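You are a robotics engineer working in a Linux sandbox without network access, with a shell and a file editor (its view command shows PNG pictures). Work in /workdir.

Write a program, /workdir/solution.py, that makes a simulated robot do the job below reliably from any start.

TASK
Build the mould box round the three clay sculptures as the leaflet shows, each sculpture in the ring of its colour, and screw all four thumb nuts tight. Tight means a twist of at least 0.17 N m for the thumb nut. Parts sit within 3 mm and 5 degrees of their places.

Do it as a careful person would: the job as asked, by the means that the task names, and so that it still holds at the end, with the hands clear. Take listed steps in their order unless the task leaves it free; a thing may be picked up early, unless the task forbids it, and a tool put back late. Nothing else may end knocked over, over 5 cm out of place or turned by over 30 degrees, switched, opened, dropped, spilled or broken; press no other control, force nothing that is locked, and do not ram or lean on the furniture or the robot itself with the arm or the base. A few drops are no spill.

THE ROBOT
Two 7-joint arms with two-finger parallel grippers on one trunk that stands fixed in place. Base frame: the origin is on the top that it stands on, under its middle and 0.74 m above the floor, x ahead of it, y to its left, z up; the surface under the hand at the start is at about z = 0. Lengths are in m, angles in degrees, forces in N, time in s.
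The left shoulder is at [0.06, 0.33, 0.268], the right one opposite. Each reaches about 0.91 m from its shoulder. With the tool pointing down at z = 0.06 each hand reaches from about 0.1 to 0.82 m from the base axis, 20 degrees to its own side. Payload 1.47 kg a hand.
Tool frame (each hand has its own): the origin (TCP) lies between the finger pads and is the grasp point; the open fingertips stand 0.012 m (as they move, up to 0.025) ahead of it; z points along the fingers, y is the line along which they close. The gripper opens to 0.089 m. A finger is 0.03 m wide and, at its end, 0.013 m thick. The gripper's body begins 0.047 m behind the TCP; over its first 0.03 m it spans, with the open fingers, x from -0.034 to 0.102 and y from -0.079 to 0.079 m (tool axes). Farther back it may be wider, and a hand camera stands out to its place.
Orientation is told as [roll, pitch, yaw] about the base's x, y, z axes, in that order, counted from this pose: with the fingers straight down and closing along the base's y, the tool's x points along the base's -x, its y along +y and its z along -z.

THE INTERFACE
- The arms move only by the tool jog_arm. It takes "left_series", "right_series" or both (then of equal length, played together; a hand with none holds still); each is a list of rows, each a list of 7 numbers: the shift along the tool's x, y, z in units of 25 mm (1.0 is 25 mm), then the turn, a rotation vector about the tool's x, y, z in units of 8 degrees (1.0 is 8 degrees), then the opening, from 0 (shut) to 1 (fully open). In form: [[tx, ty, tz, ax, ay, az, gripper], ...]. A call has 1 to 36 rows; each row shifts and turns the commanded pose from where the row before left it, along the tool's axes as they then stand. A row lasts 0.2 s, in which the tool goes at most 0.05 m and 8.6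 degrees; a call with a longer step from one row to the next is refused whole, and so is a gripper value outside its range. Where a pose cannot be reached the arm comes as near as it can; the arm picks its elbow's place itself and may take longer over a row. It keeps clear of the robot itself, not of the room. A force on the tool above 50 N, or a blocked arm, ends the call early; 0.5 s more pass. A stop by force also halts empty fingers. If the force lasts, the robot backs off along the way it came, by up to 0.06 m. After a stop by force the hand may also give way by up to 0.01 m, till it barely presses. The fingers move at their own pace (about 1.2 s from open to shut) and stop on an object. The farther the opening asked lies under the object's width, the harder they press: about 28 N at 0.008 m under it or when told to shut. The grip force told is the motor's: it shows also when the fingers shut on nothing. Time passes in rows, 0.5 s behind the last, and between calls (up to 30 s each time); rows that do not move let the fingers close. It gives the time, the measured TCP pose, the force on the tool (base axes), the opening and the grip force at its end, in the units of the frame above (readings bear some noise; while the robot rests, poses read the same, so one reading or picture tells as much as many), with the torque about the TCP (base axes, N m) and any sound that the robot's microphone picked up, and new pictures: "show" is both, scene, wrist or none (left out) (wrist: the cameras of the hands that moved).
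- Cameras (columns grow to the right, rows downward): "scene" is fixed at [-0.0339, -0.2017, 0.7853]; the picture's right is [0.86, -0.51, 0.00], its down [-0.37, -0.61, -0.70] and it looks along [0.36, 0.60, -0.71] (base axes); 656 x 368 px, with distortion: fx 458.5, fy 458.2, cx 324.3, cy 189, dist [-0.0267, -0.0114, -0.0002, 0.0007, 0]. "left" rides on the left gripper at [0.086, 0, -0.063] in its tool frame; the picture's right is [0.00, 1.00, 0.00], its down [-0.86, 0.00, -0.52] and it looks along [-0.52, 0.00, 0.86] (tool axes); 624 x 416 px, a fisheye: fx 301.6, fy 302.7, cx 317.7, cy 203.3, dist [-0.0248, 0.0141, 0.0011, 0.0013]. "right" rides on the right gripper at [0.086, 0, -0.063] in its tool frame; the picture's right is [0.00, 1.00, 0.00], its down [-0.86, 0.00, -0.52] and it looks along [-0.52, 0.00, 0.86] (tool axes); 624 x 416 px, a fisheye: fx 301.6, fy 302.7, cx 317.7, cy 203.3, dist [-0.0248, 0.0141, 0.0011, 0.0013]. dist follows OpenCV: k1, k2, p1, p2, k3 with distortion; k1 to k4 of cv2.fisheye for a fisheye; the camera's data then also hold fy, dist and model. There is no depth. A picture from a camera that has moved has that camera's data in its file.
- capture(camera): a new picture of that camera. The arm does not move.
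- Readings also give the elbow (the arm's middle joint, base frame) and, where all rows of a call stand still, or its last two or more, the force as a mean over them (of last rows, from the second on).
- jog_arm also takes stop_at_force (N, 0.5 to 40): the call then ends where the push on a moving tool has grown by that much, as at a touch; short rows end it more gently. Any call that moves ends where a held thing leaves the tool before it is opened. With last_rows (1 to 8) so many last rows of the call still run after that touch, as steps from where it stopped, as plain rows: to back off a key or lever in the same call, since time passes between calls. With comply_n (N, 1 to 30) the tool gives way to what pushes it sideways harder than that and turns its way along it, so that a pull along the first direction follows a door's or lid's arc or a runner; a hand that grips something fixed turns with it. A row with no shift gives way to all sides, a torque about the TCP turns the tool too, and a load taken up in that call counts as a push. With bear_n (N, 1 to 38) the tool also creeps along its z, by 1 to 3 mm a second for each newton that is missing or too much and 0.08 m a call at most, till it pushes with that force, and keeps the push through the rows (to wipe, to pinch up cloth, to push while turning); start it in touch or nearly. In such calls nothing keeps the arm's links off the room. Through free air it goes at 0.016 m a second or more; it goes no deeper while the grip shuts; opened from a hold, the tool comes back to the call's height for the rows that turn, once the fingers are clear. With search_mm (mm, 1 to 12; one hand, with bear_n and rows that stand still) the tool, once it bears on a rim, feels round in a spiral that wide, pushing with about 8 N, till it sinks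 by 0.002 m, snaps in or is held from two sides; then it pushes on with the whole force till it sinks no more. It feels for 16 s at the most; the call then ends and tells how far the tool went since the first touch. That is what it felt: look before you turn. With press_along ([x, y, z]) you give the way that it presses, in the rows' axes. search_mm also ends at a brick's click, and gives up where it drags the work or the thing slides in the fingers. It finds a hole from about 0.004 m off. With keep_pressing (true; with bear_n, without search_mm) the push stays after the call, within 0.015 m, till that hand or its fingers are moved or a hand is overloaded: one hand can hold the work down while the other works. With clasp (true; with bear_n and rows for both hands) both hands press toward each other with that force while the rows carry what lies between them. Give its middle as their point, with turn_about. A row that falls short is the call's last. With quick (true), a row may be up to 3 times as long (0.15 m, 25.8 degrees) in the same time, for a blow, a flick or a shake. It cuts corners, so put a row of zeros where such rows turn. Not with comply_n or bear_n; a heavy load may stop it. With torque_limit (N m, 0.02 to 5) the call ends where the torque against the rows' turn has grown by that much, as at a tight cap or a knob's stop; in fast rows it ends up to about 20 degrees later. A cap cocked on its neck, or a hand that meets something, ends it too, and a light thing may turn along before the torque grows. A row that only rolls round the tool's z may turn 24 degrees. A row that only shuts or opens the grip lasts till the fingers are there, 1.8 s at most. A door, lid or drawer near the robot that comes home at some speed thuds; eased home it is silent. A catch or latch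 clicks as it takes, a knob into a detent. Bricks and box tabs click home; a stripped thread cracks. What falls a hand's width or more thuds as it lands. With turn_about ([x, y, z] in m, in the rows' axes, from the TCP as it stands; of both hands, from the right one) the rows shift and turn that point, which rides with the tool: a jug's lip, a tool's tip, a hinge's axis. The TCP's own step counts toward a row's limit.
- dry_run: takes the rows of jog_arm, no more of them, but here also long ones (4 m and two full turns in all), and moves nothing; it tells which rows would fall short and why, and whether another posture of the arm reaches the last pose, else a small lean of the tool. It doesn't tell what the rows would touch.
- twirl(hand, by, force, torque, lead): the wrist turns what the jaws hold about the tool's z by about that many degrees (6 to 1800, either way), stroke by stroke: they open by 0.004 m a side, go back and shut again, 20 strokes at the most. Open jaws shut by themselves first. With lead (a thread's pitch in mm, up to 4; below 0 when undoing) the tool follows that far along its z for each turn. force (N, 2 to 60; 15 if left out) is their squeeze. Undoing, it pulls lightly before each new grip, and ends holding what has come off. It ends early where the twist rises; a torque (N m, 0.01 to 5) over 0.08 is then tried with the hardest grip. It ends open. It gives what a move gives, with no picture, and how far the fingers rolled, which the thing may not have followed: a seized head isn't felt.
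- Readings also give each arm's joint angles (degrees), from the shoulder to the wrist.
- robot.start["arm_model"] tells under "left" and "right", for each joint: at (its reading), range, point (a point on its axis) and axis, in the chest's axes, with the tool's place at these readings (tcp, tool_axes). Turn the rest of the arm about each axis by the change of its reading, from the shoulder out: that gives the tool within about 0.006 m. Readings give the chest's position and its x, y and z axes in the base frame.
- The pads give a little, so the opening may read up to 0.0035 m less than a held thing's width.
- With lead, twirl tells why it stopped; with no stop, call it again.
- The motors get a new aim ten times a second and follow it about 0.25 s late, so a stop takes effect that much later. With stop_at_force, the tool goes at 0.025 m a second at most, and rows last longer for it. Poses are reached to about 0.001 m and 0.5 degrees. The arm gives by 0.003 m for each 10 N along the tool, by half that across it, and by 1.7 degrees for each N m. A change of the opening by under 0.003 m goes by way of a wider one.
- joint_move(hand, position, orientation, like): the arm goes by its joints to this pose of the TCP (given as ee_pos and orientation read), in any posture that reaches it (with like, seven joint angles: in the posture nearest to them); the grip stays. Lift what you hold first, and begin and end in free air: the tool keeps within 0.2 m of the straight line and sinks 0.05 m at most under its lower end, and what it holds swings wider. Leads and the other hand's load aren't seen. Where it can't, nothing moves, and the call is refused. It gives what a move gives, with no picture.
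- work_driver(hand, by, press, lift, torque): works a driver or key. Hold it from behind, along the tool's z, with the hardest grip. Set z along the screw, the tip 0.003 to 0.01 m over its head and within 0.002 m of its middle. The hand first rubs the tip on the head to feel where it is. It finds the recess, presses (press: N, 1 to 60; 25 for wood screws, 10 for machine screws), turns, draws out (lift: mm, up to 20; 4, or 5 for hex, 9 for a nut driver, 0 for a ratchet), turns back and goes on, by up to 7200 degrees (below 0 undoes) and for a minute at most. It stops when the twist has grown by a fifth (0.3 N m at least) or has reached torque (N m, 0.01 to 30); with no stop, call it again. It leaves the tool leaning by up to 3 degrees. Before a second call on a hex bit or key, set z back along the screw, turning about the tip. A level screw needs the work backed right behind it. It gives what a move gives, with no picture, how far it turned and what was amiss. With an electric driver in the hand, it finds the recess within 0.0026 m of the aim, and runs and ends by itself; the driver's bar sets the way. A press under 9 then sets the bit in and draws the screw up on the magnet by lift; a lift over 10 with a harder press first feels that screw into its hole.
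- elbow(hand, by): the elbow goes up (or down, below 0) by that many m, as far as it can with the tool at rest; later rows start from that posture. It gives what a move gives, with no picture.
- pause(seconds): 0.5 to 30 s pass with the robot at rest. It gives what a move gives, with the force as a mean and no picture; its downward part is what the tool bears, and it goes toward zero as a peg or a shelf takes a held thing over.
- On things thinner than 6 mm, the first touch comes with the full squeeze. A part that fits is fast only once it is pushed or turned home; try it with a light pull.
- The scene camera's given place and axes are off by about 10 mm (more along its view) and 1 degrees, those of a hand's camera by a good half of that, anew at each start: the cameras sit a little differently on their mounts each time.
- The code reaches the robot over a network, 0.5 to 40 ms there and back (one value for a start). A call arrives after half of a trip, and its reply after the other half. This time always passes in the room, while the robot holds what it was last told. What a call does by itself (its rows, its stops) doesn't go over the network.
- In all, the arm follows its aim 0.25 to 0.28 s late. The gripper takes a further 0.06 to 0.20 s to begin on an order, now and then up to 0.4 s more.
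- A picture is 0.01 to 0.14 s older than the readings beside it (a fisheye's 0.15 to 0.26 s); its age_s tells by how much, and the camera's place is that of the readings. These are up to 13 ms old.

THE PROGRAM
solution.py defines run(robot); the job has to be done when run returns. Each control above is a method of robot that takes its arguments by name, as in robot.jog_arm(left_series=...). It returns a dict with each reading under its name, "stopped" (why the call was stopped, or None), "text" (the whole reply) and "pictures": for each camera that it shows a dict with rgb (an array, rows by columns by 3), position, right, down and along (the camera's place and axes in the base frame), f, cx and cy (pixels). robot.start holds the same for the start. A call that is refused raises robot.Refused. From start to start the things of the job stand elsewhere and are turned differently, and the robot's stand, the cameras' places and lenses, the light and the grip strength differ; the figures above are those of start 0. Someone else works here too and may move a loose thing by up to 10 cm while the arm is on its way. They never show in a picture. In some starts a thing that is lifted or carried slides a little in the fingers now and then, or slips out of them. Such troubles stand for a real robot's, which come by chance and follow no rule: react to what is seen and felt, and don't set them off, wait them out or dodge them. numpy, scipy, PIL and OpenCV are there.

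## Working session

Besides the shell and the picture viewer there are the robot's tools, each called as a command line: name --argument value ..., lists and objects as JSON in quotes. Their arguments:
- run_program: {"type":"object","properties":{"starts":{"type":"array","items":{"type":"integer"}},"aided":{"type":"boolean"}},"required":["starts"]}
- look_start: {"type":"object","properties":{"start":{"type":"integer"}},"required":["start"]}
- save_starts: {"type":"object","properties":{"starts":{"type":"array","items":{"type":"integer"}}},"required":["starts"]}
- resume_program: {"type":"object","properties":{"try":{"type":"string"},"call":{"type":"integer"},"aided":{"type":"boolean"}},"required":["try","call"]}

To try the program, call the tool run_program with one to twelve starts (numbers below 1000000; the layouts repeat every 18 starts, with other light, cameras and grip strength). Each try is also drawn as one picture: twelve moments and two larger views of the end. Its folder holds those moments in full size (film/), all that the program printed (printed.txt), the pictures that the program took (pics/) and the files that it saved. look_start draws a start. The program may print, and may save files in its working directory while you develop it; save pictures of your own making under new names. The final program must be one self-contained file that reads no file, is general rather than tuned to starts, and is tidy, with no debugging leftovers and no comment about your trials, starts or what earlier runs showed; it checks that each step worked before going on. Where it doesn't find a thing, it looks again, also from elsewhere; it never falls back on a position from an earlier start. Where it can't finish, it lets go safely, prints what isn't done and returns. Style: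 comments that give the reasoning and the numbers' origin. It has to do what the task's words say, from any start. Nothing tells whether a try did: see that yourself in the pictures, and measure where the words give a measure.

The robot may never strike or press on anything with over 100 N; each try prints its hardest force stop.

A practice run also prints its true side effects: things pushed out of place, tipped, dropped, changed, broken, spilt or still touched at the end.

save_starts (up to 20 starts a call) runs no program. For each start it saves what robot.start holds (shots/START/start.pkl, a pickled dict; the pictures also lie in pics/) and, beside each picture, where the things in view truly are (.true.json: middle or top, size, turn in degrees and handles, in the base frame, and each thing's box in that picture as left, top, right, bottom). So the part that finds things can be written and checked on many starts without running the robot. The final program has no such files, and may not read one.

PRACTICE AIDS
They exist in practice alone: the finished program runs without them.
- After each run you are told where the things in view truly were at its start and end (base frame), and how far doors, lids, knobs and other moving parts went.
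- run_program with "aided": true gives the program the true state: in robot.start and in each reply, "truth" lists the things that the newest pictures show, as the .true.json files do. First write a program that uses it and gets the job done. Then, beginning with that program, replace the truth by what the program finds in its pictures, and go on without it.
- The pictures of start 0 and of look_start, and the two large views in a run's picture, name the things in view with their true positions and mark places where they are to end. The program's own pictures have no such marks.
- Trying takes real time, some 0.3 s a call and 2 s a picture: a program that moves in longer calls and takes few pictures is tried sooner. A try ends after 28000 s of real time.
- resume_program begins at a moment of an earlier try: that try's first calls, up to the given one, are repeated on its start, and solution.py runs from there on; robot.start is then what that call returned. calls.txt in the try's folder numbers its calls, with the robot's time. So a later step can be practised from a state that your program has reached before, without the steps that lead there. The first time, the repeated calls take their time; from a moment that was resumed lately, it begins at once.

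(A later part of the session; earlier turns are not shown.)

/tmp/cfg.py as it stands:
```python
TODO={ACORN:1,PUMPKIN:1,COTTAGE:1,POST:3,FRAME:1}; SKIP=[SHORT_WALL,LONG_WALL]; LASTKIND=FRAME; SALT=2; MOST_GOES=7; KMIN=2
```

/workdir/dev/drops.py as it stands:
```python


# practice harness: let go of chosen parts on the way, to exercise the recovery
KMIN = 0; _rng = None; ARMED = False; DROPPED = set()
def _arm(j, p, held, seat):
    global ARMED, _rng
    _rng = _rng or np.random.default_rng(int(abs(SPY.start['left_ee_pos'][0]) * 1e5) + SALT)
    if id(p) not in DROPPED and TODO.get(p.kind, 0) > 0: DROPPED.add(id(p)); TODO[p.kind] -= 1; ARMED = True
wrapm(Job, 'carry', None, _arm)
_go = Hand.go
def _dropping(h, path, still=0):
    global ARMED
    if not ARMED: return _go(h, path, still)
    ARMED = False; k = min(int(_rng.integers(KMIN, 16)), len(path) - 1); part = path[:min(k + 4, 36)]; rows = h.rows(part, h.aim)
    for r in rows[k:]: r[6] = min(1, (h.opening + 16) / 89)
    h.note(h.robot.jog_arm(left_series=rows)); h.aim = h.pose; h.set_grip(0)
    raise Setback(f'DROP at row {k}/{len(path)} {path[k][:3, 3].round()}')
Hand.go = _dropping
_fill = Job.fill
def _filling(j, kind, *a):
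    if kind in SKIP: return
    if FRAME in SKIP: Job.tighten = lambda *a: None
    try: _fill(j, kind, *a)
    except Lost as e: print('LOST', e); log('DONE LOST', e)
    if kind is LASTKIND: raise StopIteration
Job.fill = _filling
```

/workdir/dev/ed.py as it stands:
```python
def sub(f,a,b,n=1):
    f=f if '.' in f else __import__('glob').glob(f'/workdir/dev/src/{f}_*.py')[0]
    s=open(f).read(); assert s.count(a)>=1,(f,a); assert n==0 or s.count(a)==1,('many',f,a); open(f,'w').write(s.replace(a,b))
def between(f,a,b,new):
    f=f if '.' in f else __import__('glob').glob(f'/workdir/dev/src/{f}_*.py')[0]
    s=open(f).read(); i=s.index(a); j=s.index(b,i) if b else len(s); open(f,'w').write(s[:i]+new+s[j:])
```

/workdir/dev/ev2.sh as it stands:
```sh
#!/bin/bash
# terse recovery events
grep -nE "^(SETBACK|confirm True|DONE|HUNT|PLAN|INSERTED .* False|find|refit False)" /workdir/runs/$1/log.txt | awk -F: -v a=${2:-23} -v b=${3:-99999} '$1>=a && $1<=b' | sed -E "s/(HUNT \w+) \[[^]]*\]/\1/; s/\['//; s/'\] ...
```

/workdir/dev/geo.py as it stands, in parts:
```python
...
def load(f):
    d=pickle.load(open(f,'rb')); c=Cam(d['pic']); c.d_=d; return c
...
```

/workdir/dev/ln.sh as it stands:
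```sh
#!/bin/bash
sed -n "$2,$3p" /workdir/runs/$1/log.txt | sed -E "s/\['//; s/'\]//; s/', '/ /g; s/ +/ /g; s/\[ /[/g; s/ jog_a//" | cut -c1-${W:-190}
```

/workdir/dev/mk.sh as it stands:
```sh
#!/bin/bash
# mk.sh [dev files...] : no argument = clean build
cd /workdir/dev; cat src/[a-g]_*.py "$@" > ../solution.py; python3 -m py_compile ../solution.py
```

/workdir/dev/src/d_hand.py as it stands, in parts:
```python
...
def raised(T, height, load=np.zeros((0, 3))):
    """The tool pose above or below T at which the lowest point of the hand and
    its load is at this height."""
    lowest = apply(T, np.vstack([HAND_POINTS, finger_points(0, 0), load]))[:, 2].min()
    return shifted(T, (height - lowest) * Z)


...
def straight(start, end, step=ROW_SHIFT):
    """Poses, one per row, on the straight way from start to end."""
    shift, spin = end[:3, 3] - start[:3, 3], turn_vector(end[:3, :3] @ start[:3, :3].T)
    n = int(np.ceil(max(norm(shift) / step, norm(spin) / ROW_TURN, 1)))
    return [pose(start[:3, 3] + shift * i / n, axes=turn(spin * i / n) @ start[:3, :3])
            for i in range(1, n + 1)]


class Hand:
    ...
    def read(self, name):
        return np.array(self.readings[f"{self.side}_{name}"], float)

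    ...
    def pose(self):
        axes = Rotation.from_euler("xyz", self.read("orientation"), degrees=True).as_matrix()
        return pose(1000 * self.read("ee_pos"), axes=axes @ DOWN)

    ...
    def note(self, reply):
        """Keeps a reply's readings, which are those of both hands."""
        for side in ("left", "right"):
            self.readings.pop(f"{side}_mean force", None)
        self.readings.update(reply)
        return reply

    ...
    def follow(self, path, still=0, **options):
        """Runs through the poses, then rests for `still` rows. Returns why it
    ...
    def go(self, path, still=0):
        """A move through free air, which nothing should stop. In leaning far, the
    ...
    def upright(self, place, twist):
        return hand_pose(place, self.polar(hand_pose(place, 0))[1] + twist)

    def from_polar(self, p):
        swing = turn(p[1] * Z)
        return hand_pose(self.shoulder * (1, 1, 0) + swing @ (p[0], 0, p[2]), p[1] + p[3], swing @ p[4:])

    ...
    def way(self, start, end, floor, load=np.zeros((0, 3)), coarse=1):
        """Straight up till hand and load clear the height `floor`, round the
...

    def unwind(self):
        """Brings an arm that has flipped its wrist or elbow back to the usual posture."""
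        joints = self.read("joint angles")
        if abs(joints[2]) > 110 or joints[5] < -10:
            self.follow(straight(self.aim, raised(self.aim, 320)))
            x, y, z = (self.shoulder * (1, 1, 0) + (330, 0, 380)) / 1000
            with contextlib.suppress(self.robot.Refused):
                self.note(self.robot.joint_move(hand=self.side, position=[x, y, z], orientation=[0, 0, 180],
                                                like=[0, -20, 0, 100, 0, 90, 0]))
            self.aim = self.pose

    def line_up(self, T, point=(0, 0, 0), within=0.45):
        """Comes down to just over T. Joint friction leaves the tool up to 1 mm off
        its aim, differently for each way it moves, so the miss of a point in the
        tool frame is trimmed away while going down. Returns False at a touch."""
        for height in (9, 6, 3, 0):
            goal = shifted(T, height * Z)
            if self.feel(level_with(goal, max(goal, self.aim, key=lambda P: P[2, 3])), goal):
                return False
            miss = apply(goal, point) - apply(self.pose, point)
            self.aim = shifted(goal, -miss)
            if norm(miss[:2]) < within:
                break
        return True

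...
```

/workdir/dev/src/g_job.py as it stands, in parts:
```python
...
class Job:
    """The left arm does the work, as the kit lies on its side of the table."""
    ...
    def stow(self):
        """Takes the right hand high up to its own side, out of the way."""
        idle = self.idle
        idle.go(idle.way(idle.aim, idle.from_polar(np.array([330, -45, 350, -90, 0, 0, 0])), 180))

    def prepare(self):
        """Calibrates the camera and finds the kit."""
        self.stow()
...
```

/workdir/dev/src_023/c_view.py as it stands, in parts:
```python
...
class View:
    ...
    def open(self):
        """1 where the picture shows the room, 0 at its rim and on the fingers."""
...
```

```bash
cd /workdir/dev; cat ../runs/028_start25/log.txt | cut -c1-400; grep -c . ../runs/028_start27/log.txt; W=130 ./ev2.sh 028_start27 | grep -vE "^[0-9]+:confirm|HUNT" | head -60; echo; W=130 ./ev2.sh 028_start35 | grep -vE "confirm|DONE True (corner|short|long|thumb)" | head -40
```

```text
  #1 2s jog_a R28 p[ 416.6 -404.   339.8] o[-0.1 -0.2 59.3] F[-0.1  0.2 -0.2] T0.0 w88.6  {'right hand out of reach, approached as far as the arm can': "row 8 (row 8: the arm would meet the robot's body; short by 0.007 m and 5.0 degrees)"}
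SETBACK out of reach
  #2 3s jog_a L3 p[182.2 709.7 224.8] o[-0.1  0.   0. ] F[0.4 0.5 0.1] T-0.01 w88.6  
993
24:PLAN acorn cost 29.8 REST tilt 0 [144 -85 33 -165 -4 14] [419 -83 33 -157 -6 14]
83:PLAN acorn cost 13.7 goal [420 -83 33 -172 -2 15] [241 19 47 -95 -15 1]
125:DONE True acorn 168s
126:PLAN pumpkin cost 12.3 goal [190 -61 31 -217 9 12] [216 27 45 -208 7 13]
154:INSERTED pumpkin False [-1.1 -1 10.5]
183:DONE True pumpkin 227s
184:PLAN cottage cost 15.7 goal [136 -21 47 -193 3 15] [257 35 61 -306 12 -9]
225:DONE True cottage 266s
226:PLAN corner post cost 2.5 goal [394 -5 83 -82 0 0] [249 51 89 -142 0 0]
261:DONE True corner post 303s
262:PLAN corner post cost 2.9 goal [404 -12 83 -75 0 0] [324 36 89 -217 0 0]
297:DONE True corner post 346s
298:PLAN corner post cost 3.3 goal [442 -25 83 -242 0 0] [261 8 89 -99 0 0]
342:DONE True corner post 390s
343:PLAN corner post cost 8.3 goal [421 -19 83 -248 7 3] [160 13 89 -194 2 7]
376:DONE True corner post 439s
377:PLAN short wall cost 2.0 goal [335 79 88 -150 0 0] [210 10 97 -191 0 0]
414:DONE True short wall 477s
415:PLAN short wall cost 2.3 goal [358 73 88 -145 0 0] [284 43 97 -223 0 0]
454:DONE True short wall 516s
455:PLAN long wall cost 1.2 goal [383 68 88 -139 0 0] [284 24 97 -115 0 0]
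490:DONE True long wall 551s
491:PLAN long wall cost 3.6 goal [413 64 88 -135 -5 5] [195 37 97 -128 -6 5]
526:DONE True long wall 584s
527:PLAN clamp frame cost 5.3 goal [547 48 41 -144 0 0] [283 24 121 -115 0 0]
563:DONE True clamp frame 617s
564:PLAN thumb nut cost 2.5 goal [364 -23 35 -184 0 0] [261 8 133 -189 0 0]
635:DONE True thumb nut 796s
636:PLAN thumb nut cost 2.7 goal [343 -14 35 -193 0 0] [324 36 133 -188 0 0]
724:DONE True thumb nut 929s
725:PLAN thumb nut cost 2.9 goal [393 -31 38 -206 0 0] [250 51 136 -188 0 0]
817:DONE True thumb nut 1076s
818:PLAN thumb nut cost 6.1 goal [331 -5 38 -262 7 1] [162 13 136 -180 -0 7]
912:DONE True thumb nut 1228s
913:PLAN funnel cost 0.3 goal [278 -17 75 -190 0 0] [190 19 145 -186 0 0]
950:DONE True funnel 1260s
951:PLAN depth pin cost 2.3 goal [314 -31 62 -176 0 0] [287 34 132 -187 0 0]
992:DONE True depth pin 1297s

30:PLAN acorn cost 23.1 REST tilt 0 [172 -80 34 -170 -1 7] [258 -74 33 -91 -7 0]
42:!! the fingers touched something above the acorn
59:HUNT True acorn [88.8 163.2 18.6] t 0.0 | err [0.8 -0.8 -0.4] t 0
76:HUNT True acorn [88.7 163.4 18.6] t 0.0 | err [0.7 -0.6 -0.4] t 0
77:PLAN acorn cost 17.4 goal [173 -79 30 -146 -8 12] [245 16 44 -81 -15 -2]
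104:INSERTED acorn False [0.5 -0.3 8.9]
129:DONE True acorn 163s
130:PLAN pumpkin cost 21.0 goal [121 -75 33 -175 -2 22] [215 22 47 -206 10 20]
175:DONE True pumpkin 209s
176:PLAN cottage cost 7.7 goal [171 -28 42 -211 8 13] [245 34 56 -293 14 -6]
210:DONE True cottage 246s
211:PLAN corner post cost 2.6 goal [362 -10 83 -82 0 0] [308 37 89 -207 0 0]
245:PLAN corner post cost 2.8 goal [373 -18 83 -74 0 0] [220 49 89 -129 0 0]
283:PLAN corner post cost 3.4 goal [414 -32 83 -240 0 0] [276 7 89 -86 0 0]
324:PLAN corner post cost 6.3 goal [391 -26 83 -246 7 3] [174 5 89 -174 -1 7]
362:PLAN short wall cost 0.2 goal [394 67 88 -184 0 0] [224 6 97 -176 0 0]
396:PLAN short wall cost 0.6 goal [399 73 88 -190 0 0] [263 42 97 -212 0 0]
428:PLAN long wall cost 1.0 goal [394 61 88 -178 0 0] [282 23 97 -102 0 0]
460:PLAN long wall cost 5.9 goal [397 55 88 -172 0 0] [182 30 97 -109 0 0]
500:PLAN clamp frame cost 5.8 goal [608 36 41 -107 0 0] [282 23 121 -102 0 0]
532:DONE True clamp frame 588s
533:PLAN thumb nut cost 2.4 goal [313 -21 35 -176 0 0] [277 7 133 -176 0 0]
621:PLAN thumb nut cost 2.6 goal [336 -30 35 -182 0 0] [308 37 133 -177 0 0]
645:INSERTED thumb nut False [0 -0.9 7.7]
697:PLAN thumb nut cost 3.4 goal [366 -38 38 -234 0 0] [220 49 136 -189 0 0]
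780:PLAN thumb nut cost 5.2 goal [302 -11 38 -201 3 7] [175 4 136 -188 1 7]
861:PLAN funnel cost 0.1 goal [248 -24 75 -173 0 0] [198 13 145 -182 0 0]
899:DONE True funnel 1201s
900:PLAN depth pin cost 2.4 goal [288 -39 62 -173 0 0] [274 35 132 -174 0 0]
931:DONE True depth pin 1233s
```

save_starts --starts '[18,19,20,21,22,23,24,25,26,28,29,30,31,32,33,34,36,37,43,49]'

```text
shots/18: start.pkl, pics/000_scene.true.json, pics/000_right.true.json, pics/000_left.true.json
shots/19: start.pkl, pics/000_scene.true.json, pics/000_right.true.json, pics/000_left.true.json
shots/20: start.pkl, pics/000_scene.true.json, pics/000_right.true.json, pics/000_left.true.json
shots/21: start.pkl, pics/000_scene.true.json, pics/000_right.true.json, pics/000_left.true.json
shots/22: start.pkl, pics/000_scene.true.json, pics/000_right.true.json, pics/000_left.true.json
shots/23: start.pkl, pics/000_scene.true.json, pics/000_right.true.json, pics/000_left.true.json
shots/24: start.pkl, pics/000_scene.true.json, pics/000_right.true.json, pics/000_left.true.json
shots/25: start.pkl, pics/000_scene.true.json, pics/000_right.true.json, pics/000_left.true.json
shots/26: start.pkl, pics/000_scene.true.json, pics/000_right.true.json, pics/000_left.true.json
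shots/28: start.pkl, pics/000_scene.true.json, pics/000_right.true.json, pics/000_left.true.json
shots/29: start.pkl, pics/000_scene.true.json, pics/000_right.true.json, pics/000_left.true.json
shots/30: start.pkl, pics/000_scene.true.json, pics/000_right.true.json, pics/000_left.true.json
shots/31: start.pkl, pics/000_scene.true.json, pics/000_right.true.json, pics/000_left.true.json
shots/32: start.pkl, pics/000_scene.true.json, pics/000_right.true.json, pics/000_left.true.json
shots/33: start.pkl, pics/000_scene.true.json, pics/000_right.true.json, pics/000_left.true.json
shots/34: start.pkl, pics/000_scene.true.json, pics/000_right.true.json, pics/000_left.true.json
shots/36: start.pkl, pics/000_scene.true.json, pics/000_right.true.json, pics/000_left.true.json
shots/37: start.pkl, pics/000_scene.true.json, pics/000_right.true.json, pics/000_left.true.json
shots/43: start.pkl, pics/000_scene.true.json, pics/000_right.true.json, pics/000_left.true.json
shots/49: start.pkl, pics/000_scene.true.json, pics/000_right.true.json, pics/000_left.true.json
```

```bash
cd /workdir/dev; cat ../runs/023*/printed.txt | head -3; python3 - <<'EOF'
import pickle,glob,numpy as np
np.set_printoptions(suppress=True,precision=0,linewidth=220)
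for s in sorted(int(d.split('/')[-1]) for d in glob.glob('/workdir/shots/*')):
    r=pickle.load(open(f'/workdir/shots/{s}/start.pkl','rb'))
    f=lambda k,m=1:str((np.array(r[k])*m).round().astype(int).tolist()).replace(' ','')
    print(s,f('left_ee_pos',1000),f('left_joint angles'),'|',f('right_ee_pos',1000),f('right_joint angles'))
EOF
```

```text
parked [ 294. -564.  349.] [ -8.6 -33.  -26.2 123.5 -13.9  86.7 -75.2] [ -61. -333.  540.]
staged [299. -20. 301.] [ 36.7 -30.4 -16.5 164.7 101.   68.5 -49.2] [ -14. -402.  546.]
there [301.  62. 300.] [ 44.4 -19.   -7.3 156.1 118.2  63.9 -54.8] [  30. -366.  563.]
0 [324,465,387] [-40,-34,8,121,5,93,147] | [385,71,380] [43,9,10,81,-2,90,-128]
1 [186,710,331] [-74,-15,2,116,1,79,108] | [463,11,350] [30,10,11,84,-2,85,-138]
2 [68,730,352] [-88,-15,-1,112,0,83,91] | [316,53,399] [52,-2,5,91,0,91,-124]
3 [410,520,356] [-43,-16,12,112,3,84,148] | [389,45,351] [44,4,4,92,0,84,-131]
4 [68,730,399] [-85,-14,-3,103,-1,91,92] | [455,86,296] [43,20,4,81,-2,80,-133]
5 [68,730,352] [-86,-15,-3,112,-1,83,92] | [434,-330,357] [98,-63,-51,111,-48,111,-133]
6 [68,730,348] [-87,-15,-2,113,0,82,92] | [463,16,313] [31,10,10,90,-2,79,-138]
7 [186,710,382] [-65,-14,-6,106,-1,88,110] | [550,-330,357] [107,-34,-82,91,-34,94,-155]
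8 [68,730,399] [-85,-14,-3,103,-1,90,92] | [550,-330,357] [108,-35,-81,91,-35,95,-154]
9 [68,730,291] [-87,-15,-2,122,0,73,92] | [391,28,384] [44,3,4,88,0,89,-133]
10 [68,730,323] [-86,-15,-3,117,-1,78,92] | [388,51,348] [45,5,4,91,0,84,-130]
11 [379,517,290] [-48,-22,15,128,6,74,144] | [388,51,327] [46,5,4,95,0,80,-131]
12 [68,731,372] [-88,-14,-1,108,0,86,91] | [387,58,318] [46,6,4,96,0,79,-130]
13 [369,279,374] [82,-51,-41,119,-31,102,-134] | [382,-85,364] [47,-14,-8,109,-2,85,-141]
14 [186,710,319] [-71,-15,0,118,0,77,108] | [385,69,328] [46,7,6,92,-1,81,-129]
15 [418,486,346] [-60,-20,30,115,10,83,147] | [318,42,383] [50,-4,5,96,0,88,-125]
16 [68,730,318] [-87,-15,-2,118,0,77,92] | [385,70,334] [48,7,4,91,0,82,-129]
17 [68,730,360] [-84,-15,-4,111,-1,84,92] | [384,74,389] [43,10,9,78,-2,92,-128]
18 [296,439,399] [-51,-42,15,122,10,98,142] | [317,44,392] [50,-3,5,94,0,90,-125]
19 [393,427,392] [-58,-29,30,113,14,93,149] | [523,6,300] [20,20,20,80,-7,81,-140]
20 [357,482,379] [-39,-27,9,118,4,89,148] | [388,55,306] [43,5,7,98,-1,77,-130]
21 [341,414,399] [-54,-38,23,118,14,97,146] | [384,75,381] [46,10,6,80,-1,90,-128]
22 [68,730,354] [-86,-15,-2,112,-1,83,92] | [463,2,296] [29,9,11,95,-2,76,-139]
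23 [68,731,380] [-85,-14,-3,107,-1,87,92] | [434,-330,357] [74,-40,-50,114,-30,94,-151]
24 [68,731,290] [-87,-15,-2,122,0,73,92] | [318,40,390] [48,-4,7,95,0,89,-125]
25 [186,710,334] [-72,-15,0,115,0,80,108] | [434,-330,335] [65,-35,-48,118,-26,87,-155]
26 [68,730,308] [-88,-15,-1,120,0,76,91] | [550,-330,308] [-102,-24,88,100,25,81,161]
28 [68,730,378] [-87,-14,-2,107,0,87,92] | [389,41,323] [46,3,3,97,0,79,-132]
29 [68,730,368] [-88,-15,0,109,0,85,91] | [391,16,378] [42,1,5,91,0,88,-134]
30 [68,730,300] [-86,-15,-3,121,-1,74,92] | [508,7,317] [22,18,19,81,-6,82,-140]
31 [420,259,347] [74,-35,-45,117,-24,89,-145] | [380,-96,306] [46,-16,-9,121,-2,75,-142]
32 [186,710,371] [-74,-14,2,109,1,86,108] | [389,45,308] [43,4,6,99,0,77,-131]
33 [391,477,330] [-44,-24,16,122,6,81,150] | [388,54,356] [44,6,6,89,-1,85,-130]
34 [68,731,374] [-87,-14,-1,108,0,86,92] | [462,34,316] [35,13,8,87,-2,81,-137]
36 [374,426,327] [-46,-32,21,128,11,83,151] | [387,61,336] [46,6,4,92,0,82,-130]
37 [347,503,399] [-58,-28,19,113,9,93,139] | [388,55,300] [44,5,6,99,-1,76,-130]
43 [330,478,354] [-53,-35,17,126,9,88,141] | [434,-330,354] [71,-38,-50,115,-28,92,-152]
49 [324,220,373] [63,-42,-25,124,-16,95,-137] | [380,-93,380] [47,-15,-9,107,-2,88,-141]
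1003 [334,204,385] [64,-38,-25,120,-15,95,-138] | [381,-91,291] [49,-15,-11,122,-3,73,-141]
```

```bash
cd /workdir/dev; W=230 ./ln.sh 028_start27 590 635 | grep -v "miss" | sed -E 's/ p\[[^]]*\] o\[[^ ]* [^ ]* / yaw[/' | cut -c1-260
```

```text
 #425 647s L8 stop_a=4 yaw[178.9] F[3.3 -2.5 -0.7] T-0.02 w24.9 
 #426 648s L3 stop_a=7.0 yaw[179. ] F[-1.3 -3.2 4. ] T0.02 w24.9 STOP row 3 : force 
INSERTED thumb nut True [-0.1 -0. -0.3]
 #427 649s L1 yaw[179. ] F[0.1 -0.1 -0. ] T0.01 w38.5 
 #428 650s L3 yaw[179. ] F[-0.2 -0.5 1. ] T0.01 w38.5 
 #430 652s L4 yaw[179. ] F[-0.3 -0.1 0.3] T0.0 w38.5 
 #431 capture
 #433 653s L5 yaw[179. ] F[-0.2 0.9 -0.1] T-0.02 w38.5 
 #434 capture
refit True 0.91/1290 base [267.4 443.7 57. ] yaw -91.1 tilt 0.0 | err [-0.6 -0.3 -0. ] yaw -91.0 tilt 0
confirm True 0.78/149 off [-0.1 -0.3 -0.3] thumb nut [317.8 364.6 113.5] yaw -61.1 tilt 0.0
 #436 655s L3 yaw[-172.4] F[-0.5 -1. -0.7] T0.02 w39.4 
 #437 656s L4 stop_a=7.0 yaw[-172.4] F[-0.1 0.1 -0.2] T0.0 w39.4 
 #438 658s L3 stop_a=7.0 yaw[-172.4] F[0.4 0.3 0.4] T-0.01 w39.4 
 #439 659s L3 stop_a=7.0 yaw[-172.4] F[0.2 -0.8 0.4] T-0.04 w39.4 
 #440 660s L3 stop_a=7.0 yaw[-172.4] F[0.6 0.5 0.2] T0.0 w39.4 
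 #441 661s L2 stop_a=7.0 yaw[-172.4] F[1. 1.1 -0.7] T0.0 w39.4 
stroke ends [-30.0, -330.0]
 #444 662s L1 yaw[-172.3] F[-0.6 1.9 0.3] T0.01 w24.0 
 #445 664s L7 torque=0.12 bear_n=3 yaw[38.1] F[3.1 3.4 1.4] T0.0 w24.0 
 #446 666s L1 yaw[38.1] F[-0.3 -0. 0. ] T-0.01 w36.4 
 #447 669s L13 yaw[-22.3] F[-0.3 -0.8 -0.1] T0.0 w36.4 
 #448 670s L1 yaw[-22.7] F[0.3 1.8 0. ] T0.0 w24.1 
 #449 674s L13 torque=0.12 bear_n=3 yaw[37.2] F[0.1 1.5 5. ] T0.01 w23.8 
 #450 675s L1 yaw[37. ] F[0.1 0. 0.2] T0.01 w36.1 
 #451 678s L13 yaw[-21.9] F[0.2 1.6 1. ] T-0.01 w36.1 
 #452 680s L1 yaw[-21.8] F[0.5 2.3 0.8] T-0.02 w24.7 
 #453 682s L13 torque=0.12 yaw[-173.4] F[0.9 0.2 0.7] T-0.02 w24.7 STOP row 8 : the torque grew by the amount asked 
 #454 745s twirl hand=left by=1080 force=20 torque=0.25 lead=0.8 yaw[6. ] F[0. -0. 0.2] T-0.03 w36.9 {'fingers rolled': 1080.0, 'strokes': 7}
 #455 791s twirl hand=left by=1080 force=20 torque=0.25 lead=0.8 yaw[50.7] F[-0. 0.1 -0. ] T0.02 w36.0 STOP the twist at the wrist rose to the torque asked for {'fingers rolled': 532.0, 'strokes': 5}
 #456 792s L1 yaw[50.7] F[0.1 0.1 -0. ] T-0.01 w39.7 
 #457 793s L3 yaw[50.7] F[-0.4 0.6 0.4] T0.0 w39.7 
 #459 795s L4 yaw[50.7] F[-0.1 0.1 0.1] T-0.04 w39.7 
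 #460 capture
 #462 796s L5 yaw[50.7] F[0.4 -0.2 0.1] T0.0 w39.7 
 #463 capture
refit True 0.78/1617 base [268. 443.4 57. ] yaw -91.8 tilt 0.0 | err [-0. -0.6 -0. ] yaw -91.0 tilt 0
confirm True 0.80/144 off [-0. 0.7 -0.2] thumb nut [317.5 363.8 109. ] yaw -61.8 tilt 0.0
DONE True thumb nut 796s cpu 51
```

```bash
cd /workdir/dev; grep -h twirl ../runs/028_start27/log.txt ../runs/028_start35/log.txt | sed -E 's/ +/ /g; s/hand=left.*lead=0.8//; s/ o\[[^]]*\]//' | cut -c1-330; ./ln.sh 028_start35 30 42 | cut -c1-140
```

```text
 #454 745s twirl  p[317.9 364.9 127.2] F[ 0. -0. 0.2] T-0.03 w36.9 {'fingers rolled': 1080.0, 'strokes': 7}
 #455 791s twirl  p[318.2 365.3 127.2] F[-0. 0.1 -0. ] T0.02 w36.0 STOP the twist at the wrist rose to the torque asked for {'fingers rolled': 532.0, 'strokes': 5}
 #530 924s twirl  p[321.9 520.1 128.6] F[ 0. 0.2 -0.1] T-0.04 w36.1 STOP the twist at the wrist rose to the torque asked for {'fingers rolled': 1.0, 'strokes': 2}
 #609 1071s twirl  p[220.2 522.2 127.3] F[ 0.2 -0.1 0.1] T0.0 w36.7 STOP the twist at the wrist rose to the torque asked for {'fingers rolled': 2.0, 'strokes': 2}
 #687 1223s twirl  p[213.4 366.2 127.5] F[0. 0. 0.] T-0.03 w36.0 STOP the twist at the wrist rose to the torque asked for {'fingers rolled': 1.0, 'strokes': 2}
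 #465 713s twirl  p[334. 363.5 128. ] F[ 0.1 -0.3 -0.1] T0.01 w36.6 STOP the twist at the wrist rose to the torque asked for {'fingers rolled': 17.0, 'strokes': 2}
 #526 851s twirl  p[306. 516.1 127.3] F[-0. 0. 0.1] T0.03 w35.5 {'fingers rolled': 1080.0, 'strokes': 7}
 #527 899s twirl  p[306.1 516. 127.4] F[-0.1 0.1 0.1] T0.03 w35.5 STOP the twist at the wrist rose to the torque asked for {'fingers rolled': 572.0, 'strokes': 5}
 #599 1036s twirl  p[202.5 497.9 127.2] F[-0. -0.2 0. ] T0.05 w37.9 STOP the twist at the wrist rose to the torque asked for {'fingers rolled': 68.0, 'strokes': 2}
 #670 1164s twirl  p[231.3 344.2 129. ] F[-0.2 0.1 -0.1] T-0.02 w36.2 STOP the twist at the wrist rose to the torque asked for {'fingers rolled': 2.0, 'strokes': 2}
PLAN acorn cost 23.1 REST tilt 0 [172. -80. 34. -170. -1. 7. 0.] [258. -74. 33. -91. -7. 0. 0.]
 #36 58s L31 p[89.8 160.7 121.7] o[-0.1 -7.4 109.7] F[0.1 -0.3 -0.4] T0.01 w43.5 
 #37 capture
refit True 0.97/64 acorn [88.3 163.5 19.1] yaw 4.6 tilt 0.0 | err [0.3 -0.5 0.1] yaw -64.0 tilt 0
 #38 63s L10 stop_a=7.0 p[89.4 161. 42.7] o[-0.1 -7.4 109.7] F[0.3 0.7 -0.9] T-0.01 w43.5 
 miss [0.2 0.1 0.1] [-0.1 -0.1 0. ]
 #39 64s L5 stop_a=7.0 p[89.6 160.9 41.8] o[-0.1 -7.4 109.7] F[0.4 -0.1 -0.1] T0.02 w43.5 
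 miss [0.4 0. 8.2] [-0.1 -0.1 0. ]
 #40 66s L4 stop_a=7.0 p[89.6 160.9 41.8] o[-0.1 -7.4 109.7] F[-0.5 -0.2 0.2] T0.02 w43.5 
 miss [0.4 0. 8.2] [-0.1 -0.1 0. ]
 #41 67s L4 stop_a=7.0 p[89.6 160.9 41.8] o[-0.1 -7.4 109.7] F[0.2 0. -0.2] T0.0 w43.5 
 miss [0.4 0. 8.2] [-0.1 -0.1 0. ]
SETBACK the fingers touched something above the acorn
```

```bash
cd /workdir/dev; cat > e7.py <<'EOF'
from ed import *
between('d','''    def unwind(self):''','''    def line_up(''','''    def unwind(self):
        """Brings an arm back to the usual posture if it has flipped its wrist or elbow,
        or is so near the wrist's stop that its pose does not tell on which side."""
        joints = self.read("joint angles")
        if abs(joints[2]) > 110 or joints[5] < -10 or abs(self.twist + 180) > 172:
            self.follow(straight(self.aim, raised(self.aim, 320)))
            x, y, z = (self.shoulder * (1, 1, 0) + (330, 0, 380)) / 1000
            with contextlib.suppress(self.robot.Refused):
                self.note(self.robot.joint_move(hand=self.side, position=[x, y, z], orientation=[0, 0, 180],
                                                like=[0, -25, 0, 110, 0, 90, 0]))
            self.aim = self.pose

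''')
sub('g','''        idle = self.idle
        idle.go(idle.way(idle.aim, idle.from_polar(np.array([330, -45, 350, -90, 0, 0, 0])), 180))
''','''        idle = self.idle
        idle.unwind()
        with contextlib.suppress(Setback):
            idle.go(idle.way(idle.aim, idle.from_polar(np.array([330, -45, 350, -90, 0, 0, 0])), 180))
''')
EOF
python3 e7.py; cat > x3.py <<'EOF'

def run(robot):
    j = Job(robot); j.stow(); print(j.idle.pose[:3, 3].round(), j.idle.read("joint angles"))
    j.hand.aim = j.hand.pose
    j.hand.follow(j.hand.way(j.hand.aim, j.hand.upright((400, 300, 380), -355), 200)); print(j.hand.read("joint angles")); j.hand.unwind(); print(j.hand.pose[:3, 3].round(), j.hand.read("joint angles"))
EOF
./mk.sh x3.py
```

```text
(no output)
```

run_program --starts '[25,26]' --aided true

```text
start 25: the program ran to its end; ended at 21 s after 7 calls; force stops 0; side effects: none; picture: runs/030_start25/film.png
truly, at the start (base frame, m): mould box base middle [0.31, 0.431, 0.057], turned -96.0 degrees; clay cottage middle [0.165, 0.304, 0.028], turned -97.0 degrees; clay pumpkin middle [0.214, 0.175, 0.017], turned -104.0 degrees; clay acorn middle [0.143, 0.193, 0.019], turned -85.0 degrees; corner post middle [0.441, 0.283, 0.048], turned -90.0 degrees; corner post middle [0.442, 0.231, 0.048], turned -90.0 degrees; corner post middle [0.442, 0.179, 0.048], turned -90.0 degrees; corner post middle [0.442, 0.127, 0.048], turned -90.0 degrees; short wall middle [0.13, 0.681, 0.045], turned -84.0 degrees; short wall middle [0.172, 0.686, 0.045], turned -84.0 degrees; long wall middle [0.214, 0.69, 0.045], turned -84.0 degrees; long wall middle [0.256, 0.694, 0.045], turned -84.0 degrees; clamp frame middle [0.449, 0.686, 0.018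], turned -60.0 degrees; pouring funnel middle [0.312, 0.238, 0.039], turned -90.0 degrees; depth pin middle [0.312, 0.158, 0.031], turned -90.0 degrees; thumb nut middle [0.378, 0.288, 0.015], turned -90.0 degrees
truly, at the end (base frame, m): mould box base middle [0.31, 0.431, 0.057], turned -96.0 degrees; clay cottage middle [0.165, 0.304, 0.028], turned -97.0 degrees; clay pumpkin middle [0.214, 0.175, 0.017], turned -104.0 degrees; clay acorn middle [0.143, 0.193, 0.019], turned -85.0 degrees; corner post middle [0.441, 0.283, 0.048], turned -90.0 degrees; corner post middle [0.442, 0.231, 0.048], turned -90.0 degrees; corner post middle [0.442, 0.179, 0.048], turned -90.0 degrees; corner post middle [0.442, 0.127, 0.048], turned -90.0 degrees; short wall middle [0.13, 0.681, 0.045], turned -84.0 degrees; short wall middle [0.172, 0.686, 0.045], turned -84.0 degrees; long wall middle [0.214, 0.69, 0.045], turned -84.0 degrees; long wall middle [0.256, 0.694, 0.045], turned -84.0 degrees; clamp frame middle [0.449, 0.686, 0.018], turned -60.0 degrees; pouring funnel middle [0.312, 0.238, 0.039], turned -90.0 degrees; depth pin middle [0.312, 0.158, 0.031], turned -90.0 degrees; thumb nut middle [0.378, 0.288, 0.015], turned -90.0 degrees
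[ 294. -567.  349.] [ -0.2 -35.1 -32.1 122.7 -17.4  88.1 -71.7]
[   6.2  -25.2   -0.7  116.5   -0.5   88.8 -174.3]
[389. 330. 380.] [ -0.8 -27.7   0.6 118.2   0.2  89.5  -0.4]

start 26: the program ran to its end; ended at 21 s after 7 calls; force stops 0; side effects: none; picture: runs/030_start26/film.png
truly, at the start (base frame, m): mould box base middle [0.307, 0.423, 0.057], turned -98.0 degrees; clay cottage middle [0.169, 0.348, 0.028], turned -93.0 degrees; clay pumpkin middle [0.217, 0.186, 0.017], turned -54.0 degrees; clay acorn middle [0.139, 0.214, 0.019], turned -84.0 degrees; corner post middle [0.413, 0.268, 0.048], turned -90.0 degrees; corner post middle [0.413, 0.216, 0.048], turned -90.0 degrees; corner post middle [0.413, 0.164, 0.048], turned -90.0 degrees; corner post middle [0.413, 0.112, 0.048], turned -90.0 degrees; short wall middle [0.121, 0.702, 0.045], turned -103.0 degrees; short wall middle [0.162, 0.693, 0.045], turned -103.0 degrees; long wall middle [0.203, 0.684, 0.045], turned -103.0 degrees; long wall middle [0.244, 0.675, 0.045], turned -103.0 degrees; clamp frame middle [0.424, 0.685, 0.018], turned -110.0 degrees; pouring funnel middle [0.283, 0.225, 0.039], turned -90.0 degrees; depth pin middle [0.283, 0.145, 0.031], turned -90.0 degrees; thumb nut middle [0.35, 0.274, 0.015], turned -90.0 degrees
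truly, at the end (base frame, m): mould box base middle [0.307, 0.423, 0.057], turned -98.0 degrees; clay cottage middle [0.169, 0.348, 0.028], turned -93.0 degrees; clay pumpkin middle [0.217, 0.186, 0.017], turned -54.0 degrees; clay acorn middle [0.139, 0.214, 0.019], turned -84.0 degrees; corner post middle [0.413, 0.268, 0.048], turned -90.0 degrees; corner post middle [0.413, 0.216, 0.048], turned -90.0 degrees; corner post middle [0.413, 0.164, 0.048], turned -90.0 degrees; corner post middle [0.413, 0.112, 0.048], turned -90.0 degrees; short wall middle [0.121, 0.702, 0.045], turned -103.0 degrees; short wall middle [0.162, 0.693, 0.045], turned -103.0 degrees; long wall middle [0.203, 0.684, 0.045], turned -103.0 degrees; long wall middle [0.244, 0.675, 0.045], turned -103.0 degrees; clamp frame middle [0.424, 0.685, 0.018], turned -110.0 degrees; pouring funnel middle [0.283, 0.225, 0.039], turned -90.0 degrees; depth pin middle [0.283, 0.145, 0.031], turned -90.0 degrees; thumb nut middle [0.35, 0.274, 0.015], turned -90.0 degrees
[ 292. -561.  346.] [ -1.4 -35.6 -30.8 123.9 -17.   87.8 -71.5]
[   3.6  -25.3    1.   116.6    0.4   88.8 -175.5]
[390. 330. 380.] [ -1.4 -27.6   1.1 118.2   0.4  89.4  -0.3]
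```

```bash
cd /workdir/dev; ls; cat mk.sh; cat cfg.sh; wc -l src/*; ls ../runs | tail -20
```

```text
ba1.py
ba2.py
ba3.py
ba4.py
cal1.pkl
cal2.pkl
cfg.sh
col.py
devlib.py
drops.py
e1.py
e1b.py
e2.py
e3.py
e4.py
e5.py
e6.py
e7.py
ed.py
ev.sh
ev2.sh
geo.py
lib0.py
ln.sh
meas.py
mk.sh
mont.py
mounts.pkl
pf.py
pf2.py
pf3.py
pf4.py
pf5.py
recal.py
res.py
rs.sh
spy.py
src
src_015
src_020
src_023
t1.py
t10.py
t11.py
t12.py
t13.py
t14.py
t15.py
t16.py
t17.py
t18.py
t19.py
t2.py
t20.py
t21.py
t3.py
t4.py
t5.py
t6.py
t7.py
t8.py
t9.py
vt.py
w.py
w2.py
w3.py
x1.py
x2.py
x3.py
#!/bin/bash
# mk.sh [dev files...] : no argument = clean build
cd /workdir/dev; cat src/[a-g]_*.py "$@" > ../solution.py; python3 -m py_compile ../solution.py
#!/bin/bash
# cfg.sh "TODO" "SKIP" LAST SALT [extra]
cd /workdir/dev; echo "TODO={$1}; SKIP=[$2]; LASTKIND=$3; SALT=${4:-0}; MOST_GOES=7; $5" > /tmp/cfg.py; ./mk.sh spy.py drops.py /tmp/cfg.py
   146 src/a_geom.py
   332 src/b_kit.py
   425 src/c_view.py
   306 src/d_hand.py
   169 src/e_plan.py
   211 src/f_scene.py
   578 src/g_job.py
  2167 total
017_start2
017_start5
018_start0
018_start2
018_start5
019_start0
020_start0
021_start0
021_start5
022_start5
023_start0
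024_start0
025_start0
026_start2
027_start8
028_start25
028_start27
028_start35
030_start25
030_start26
```

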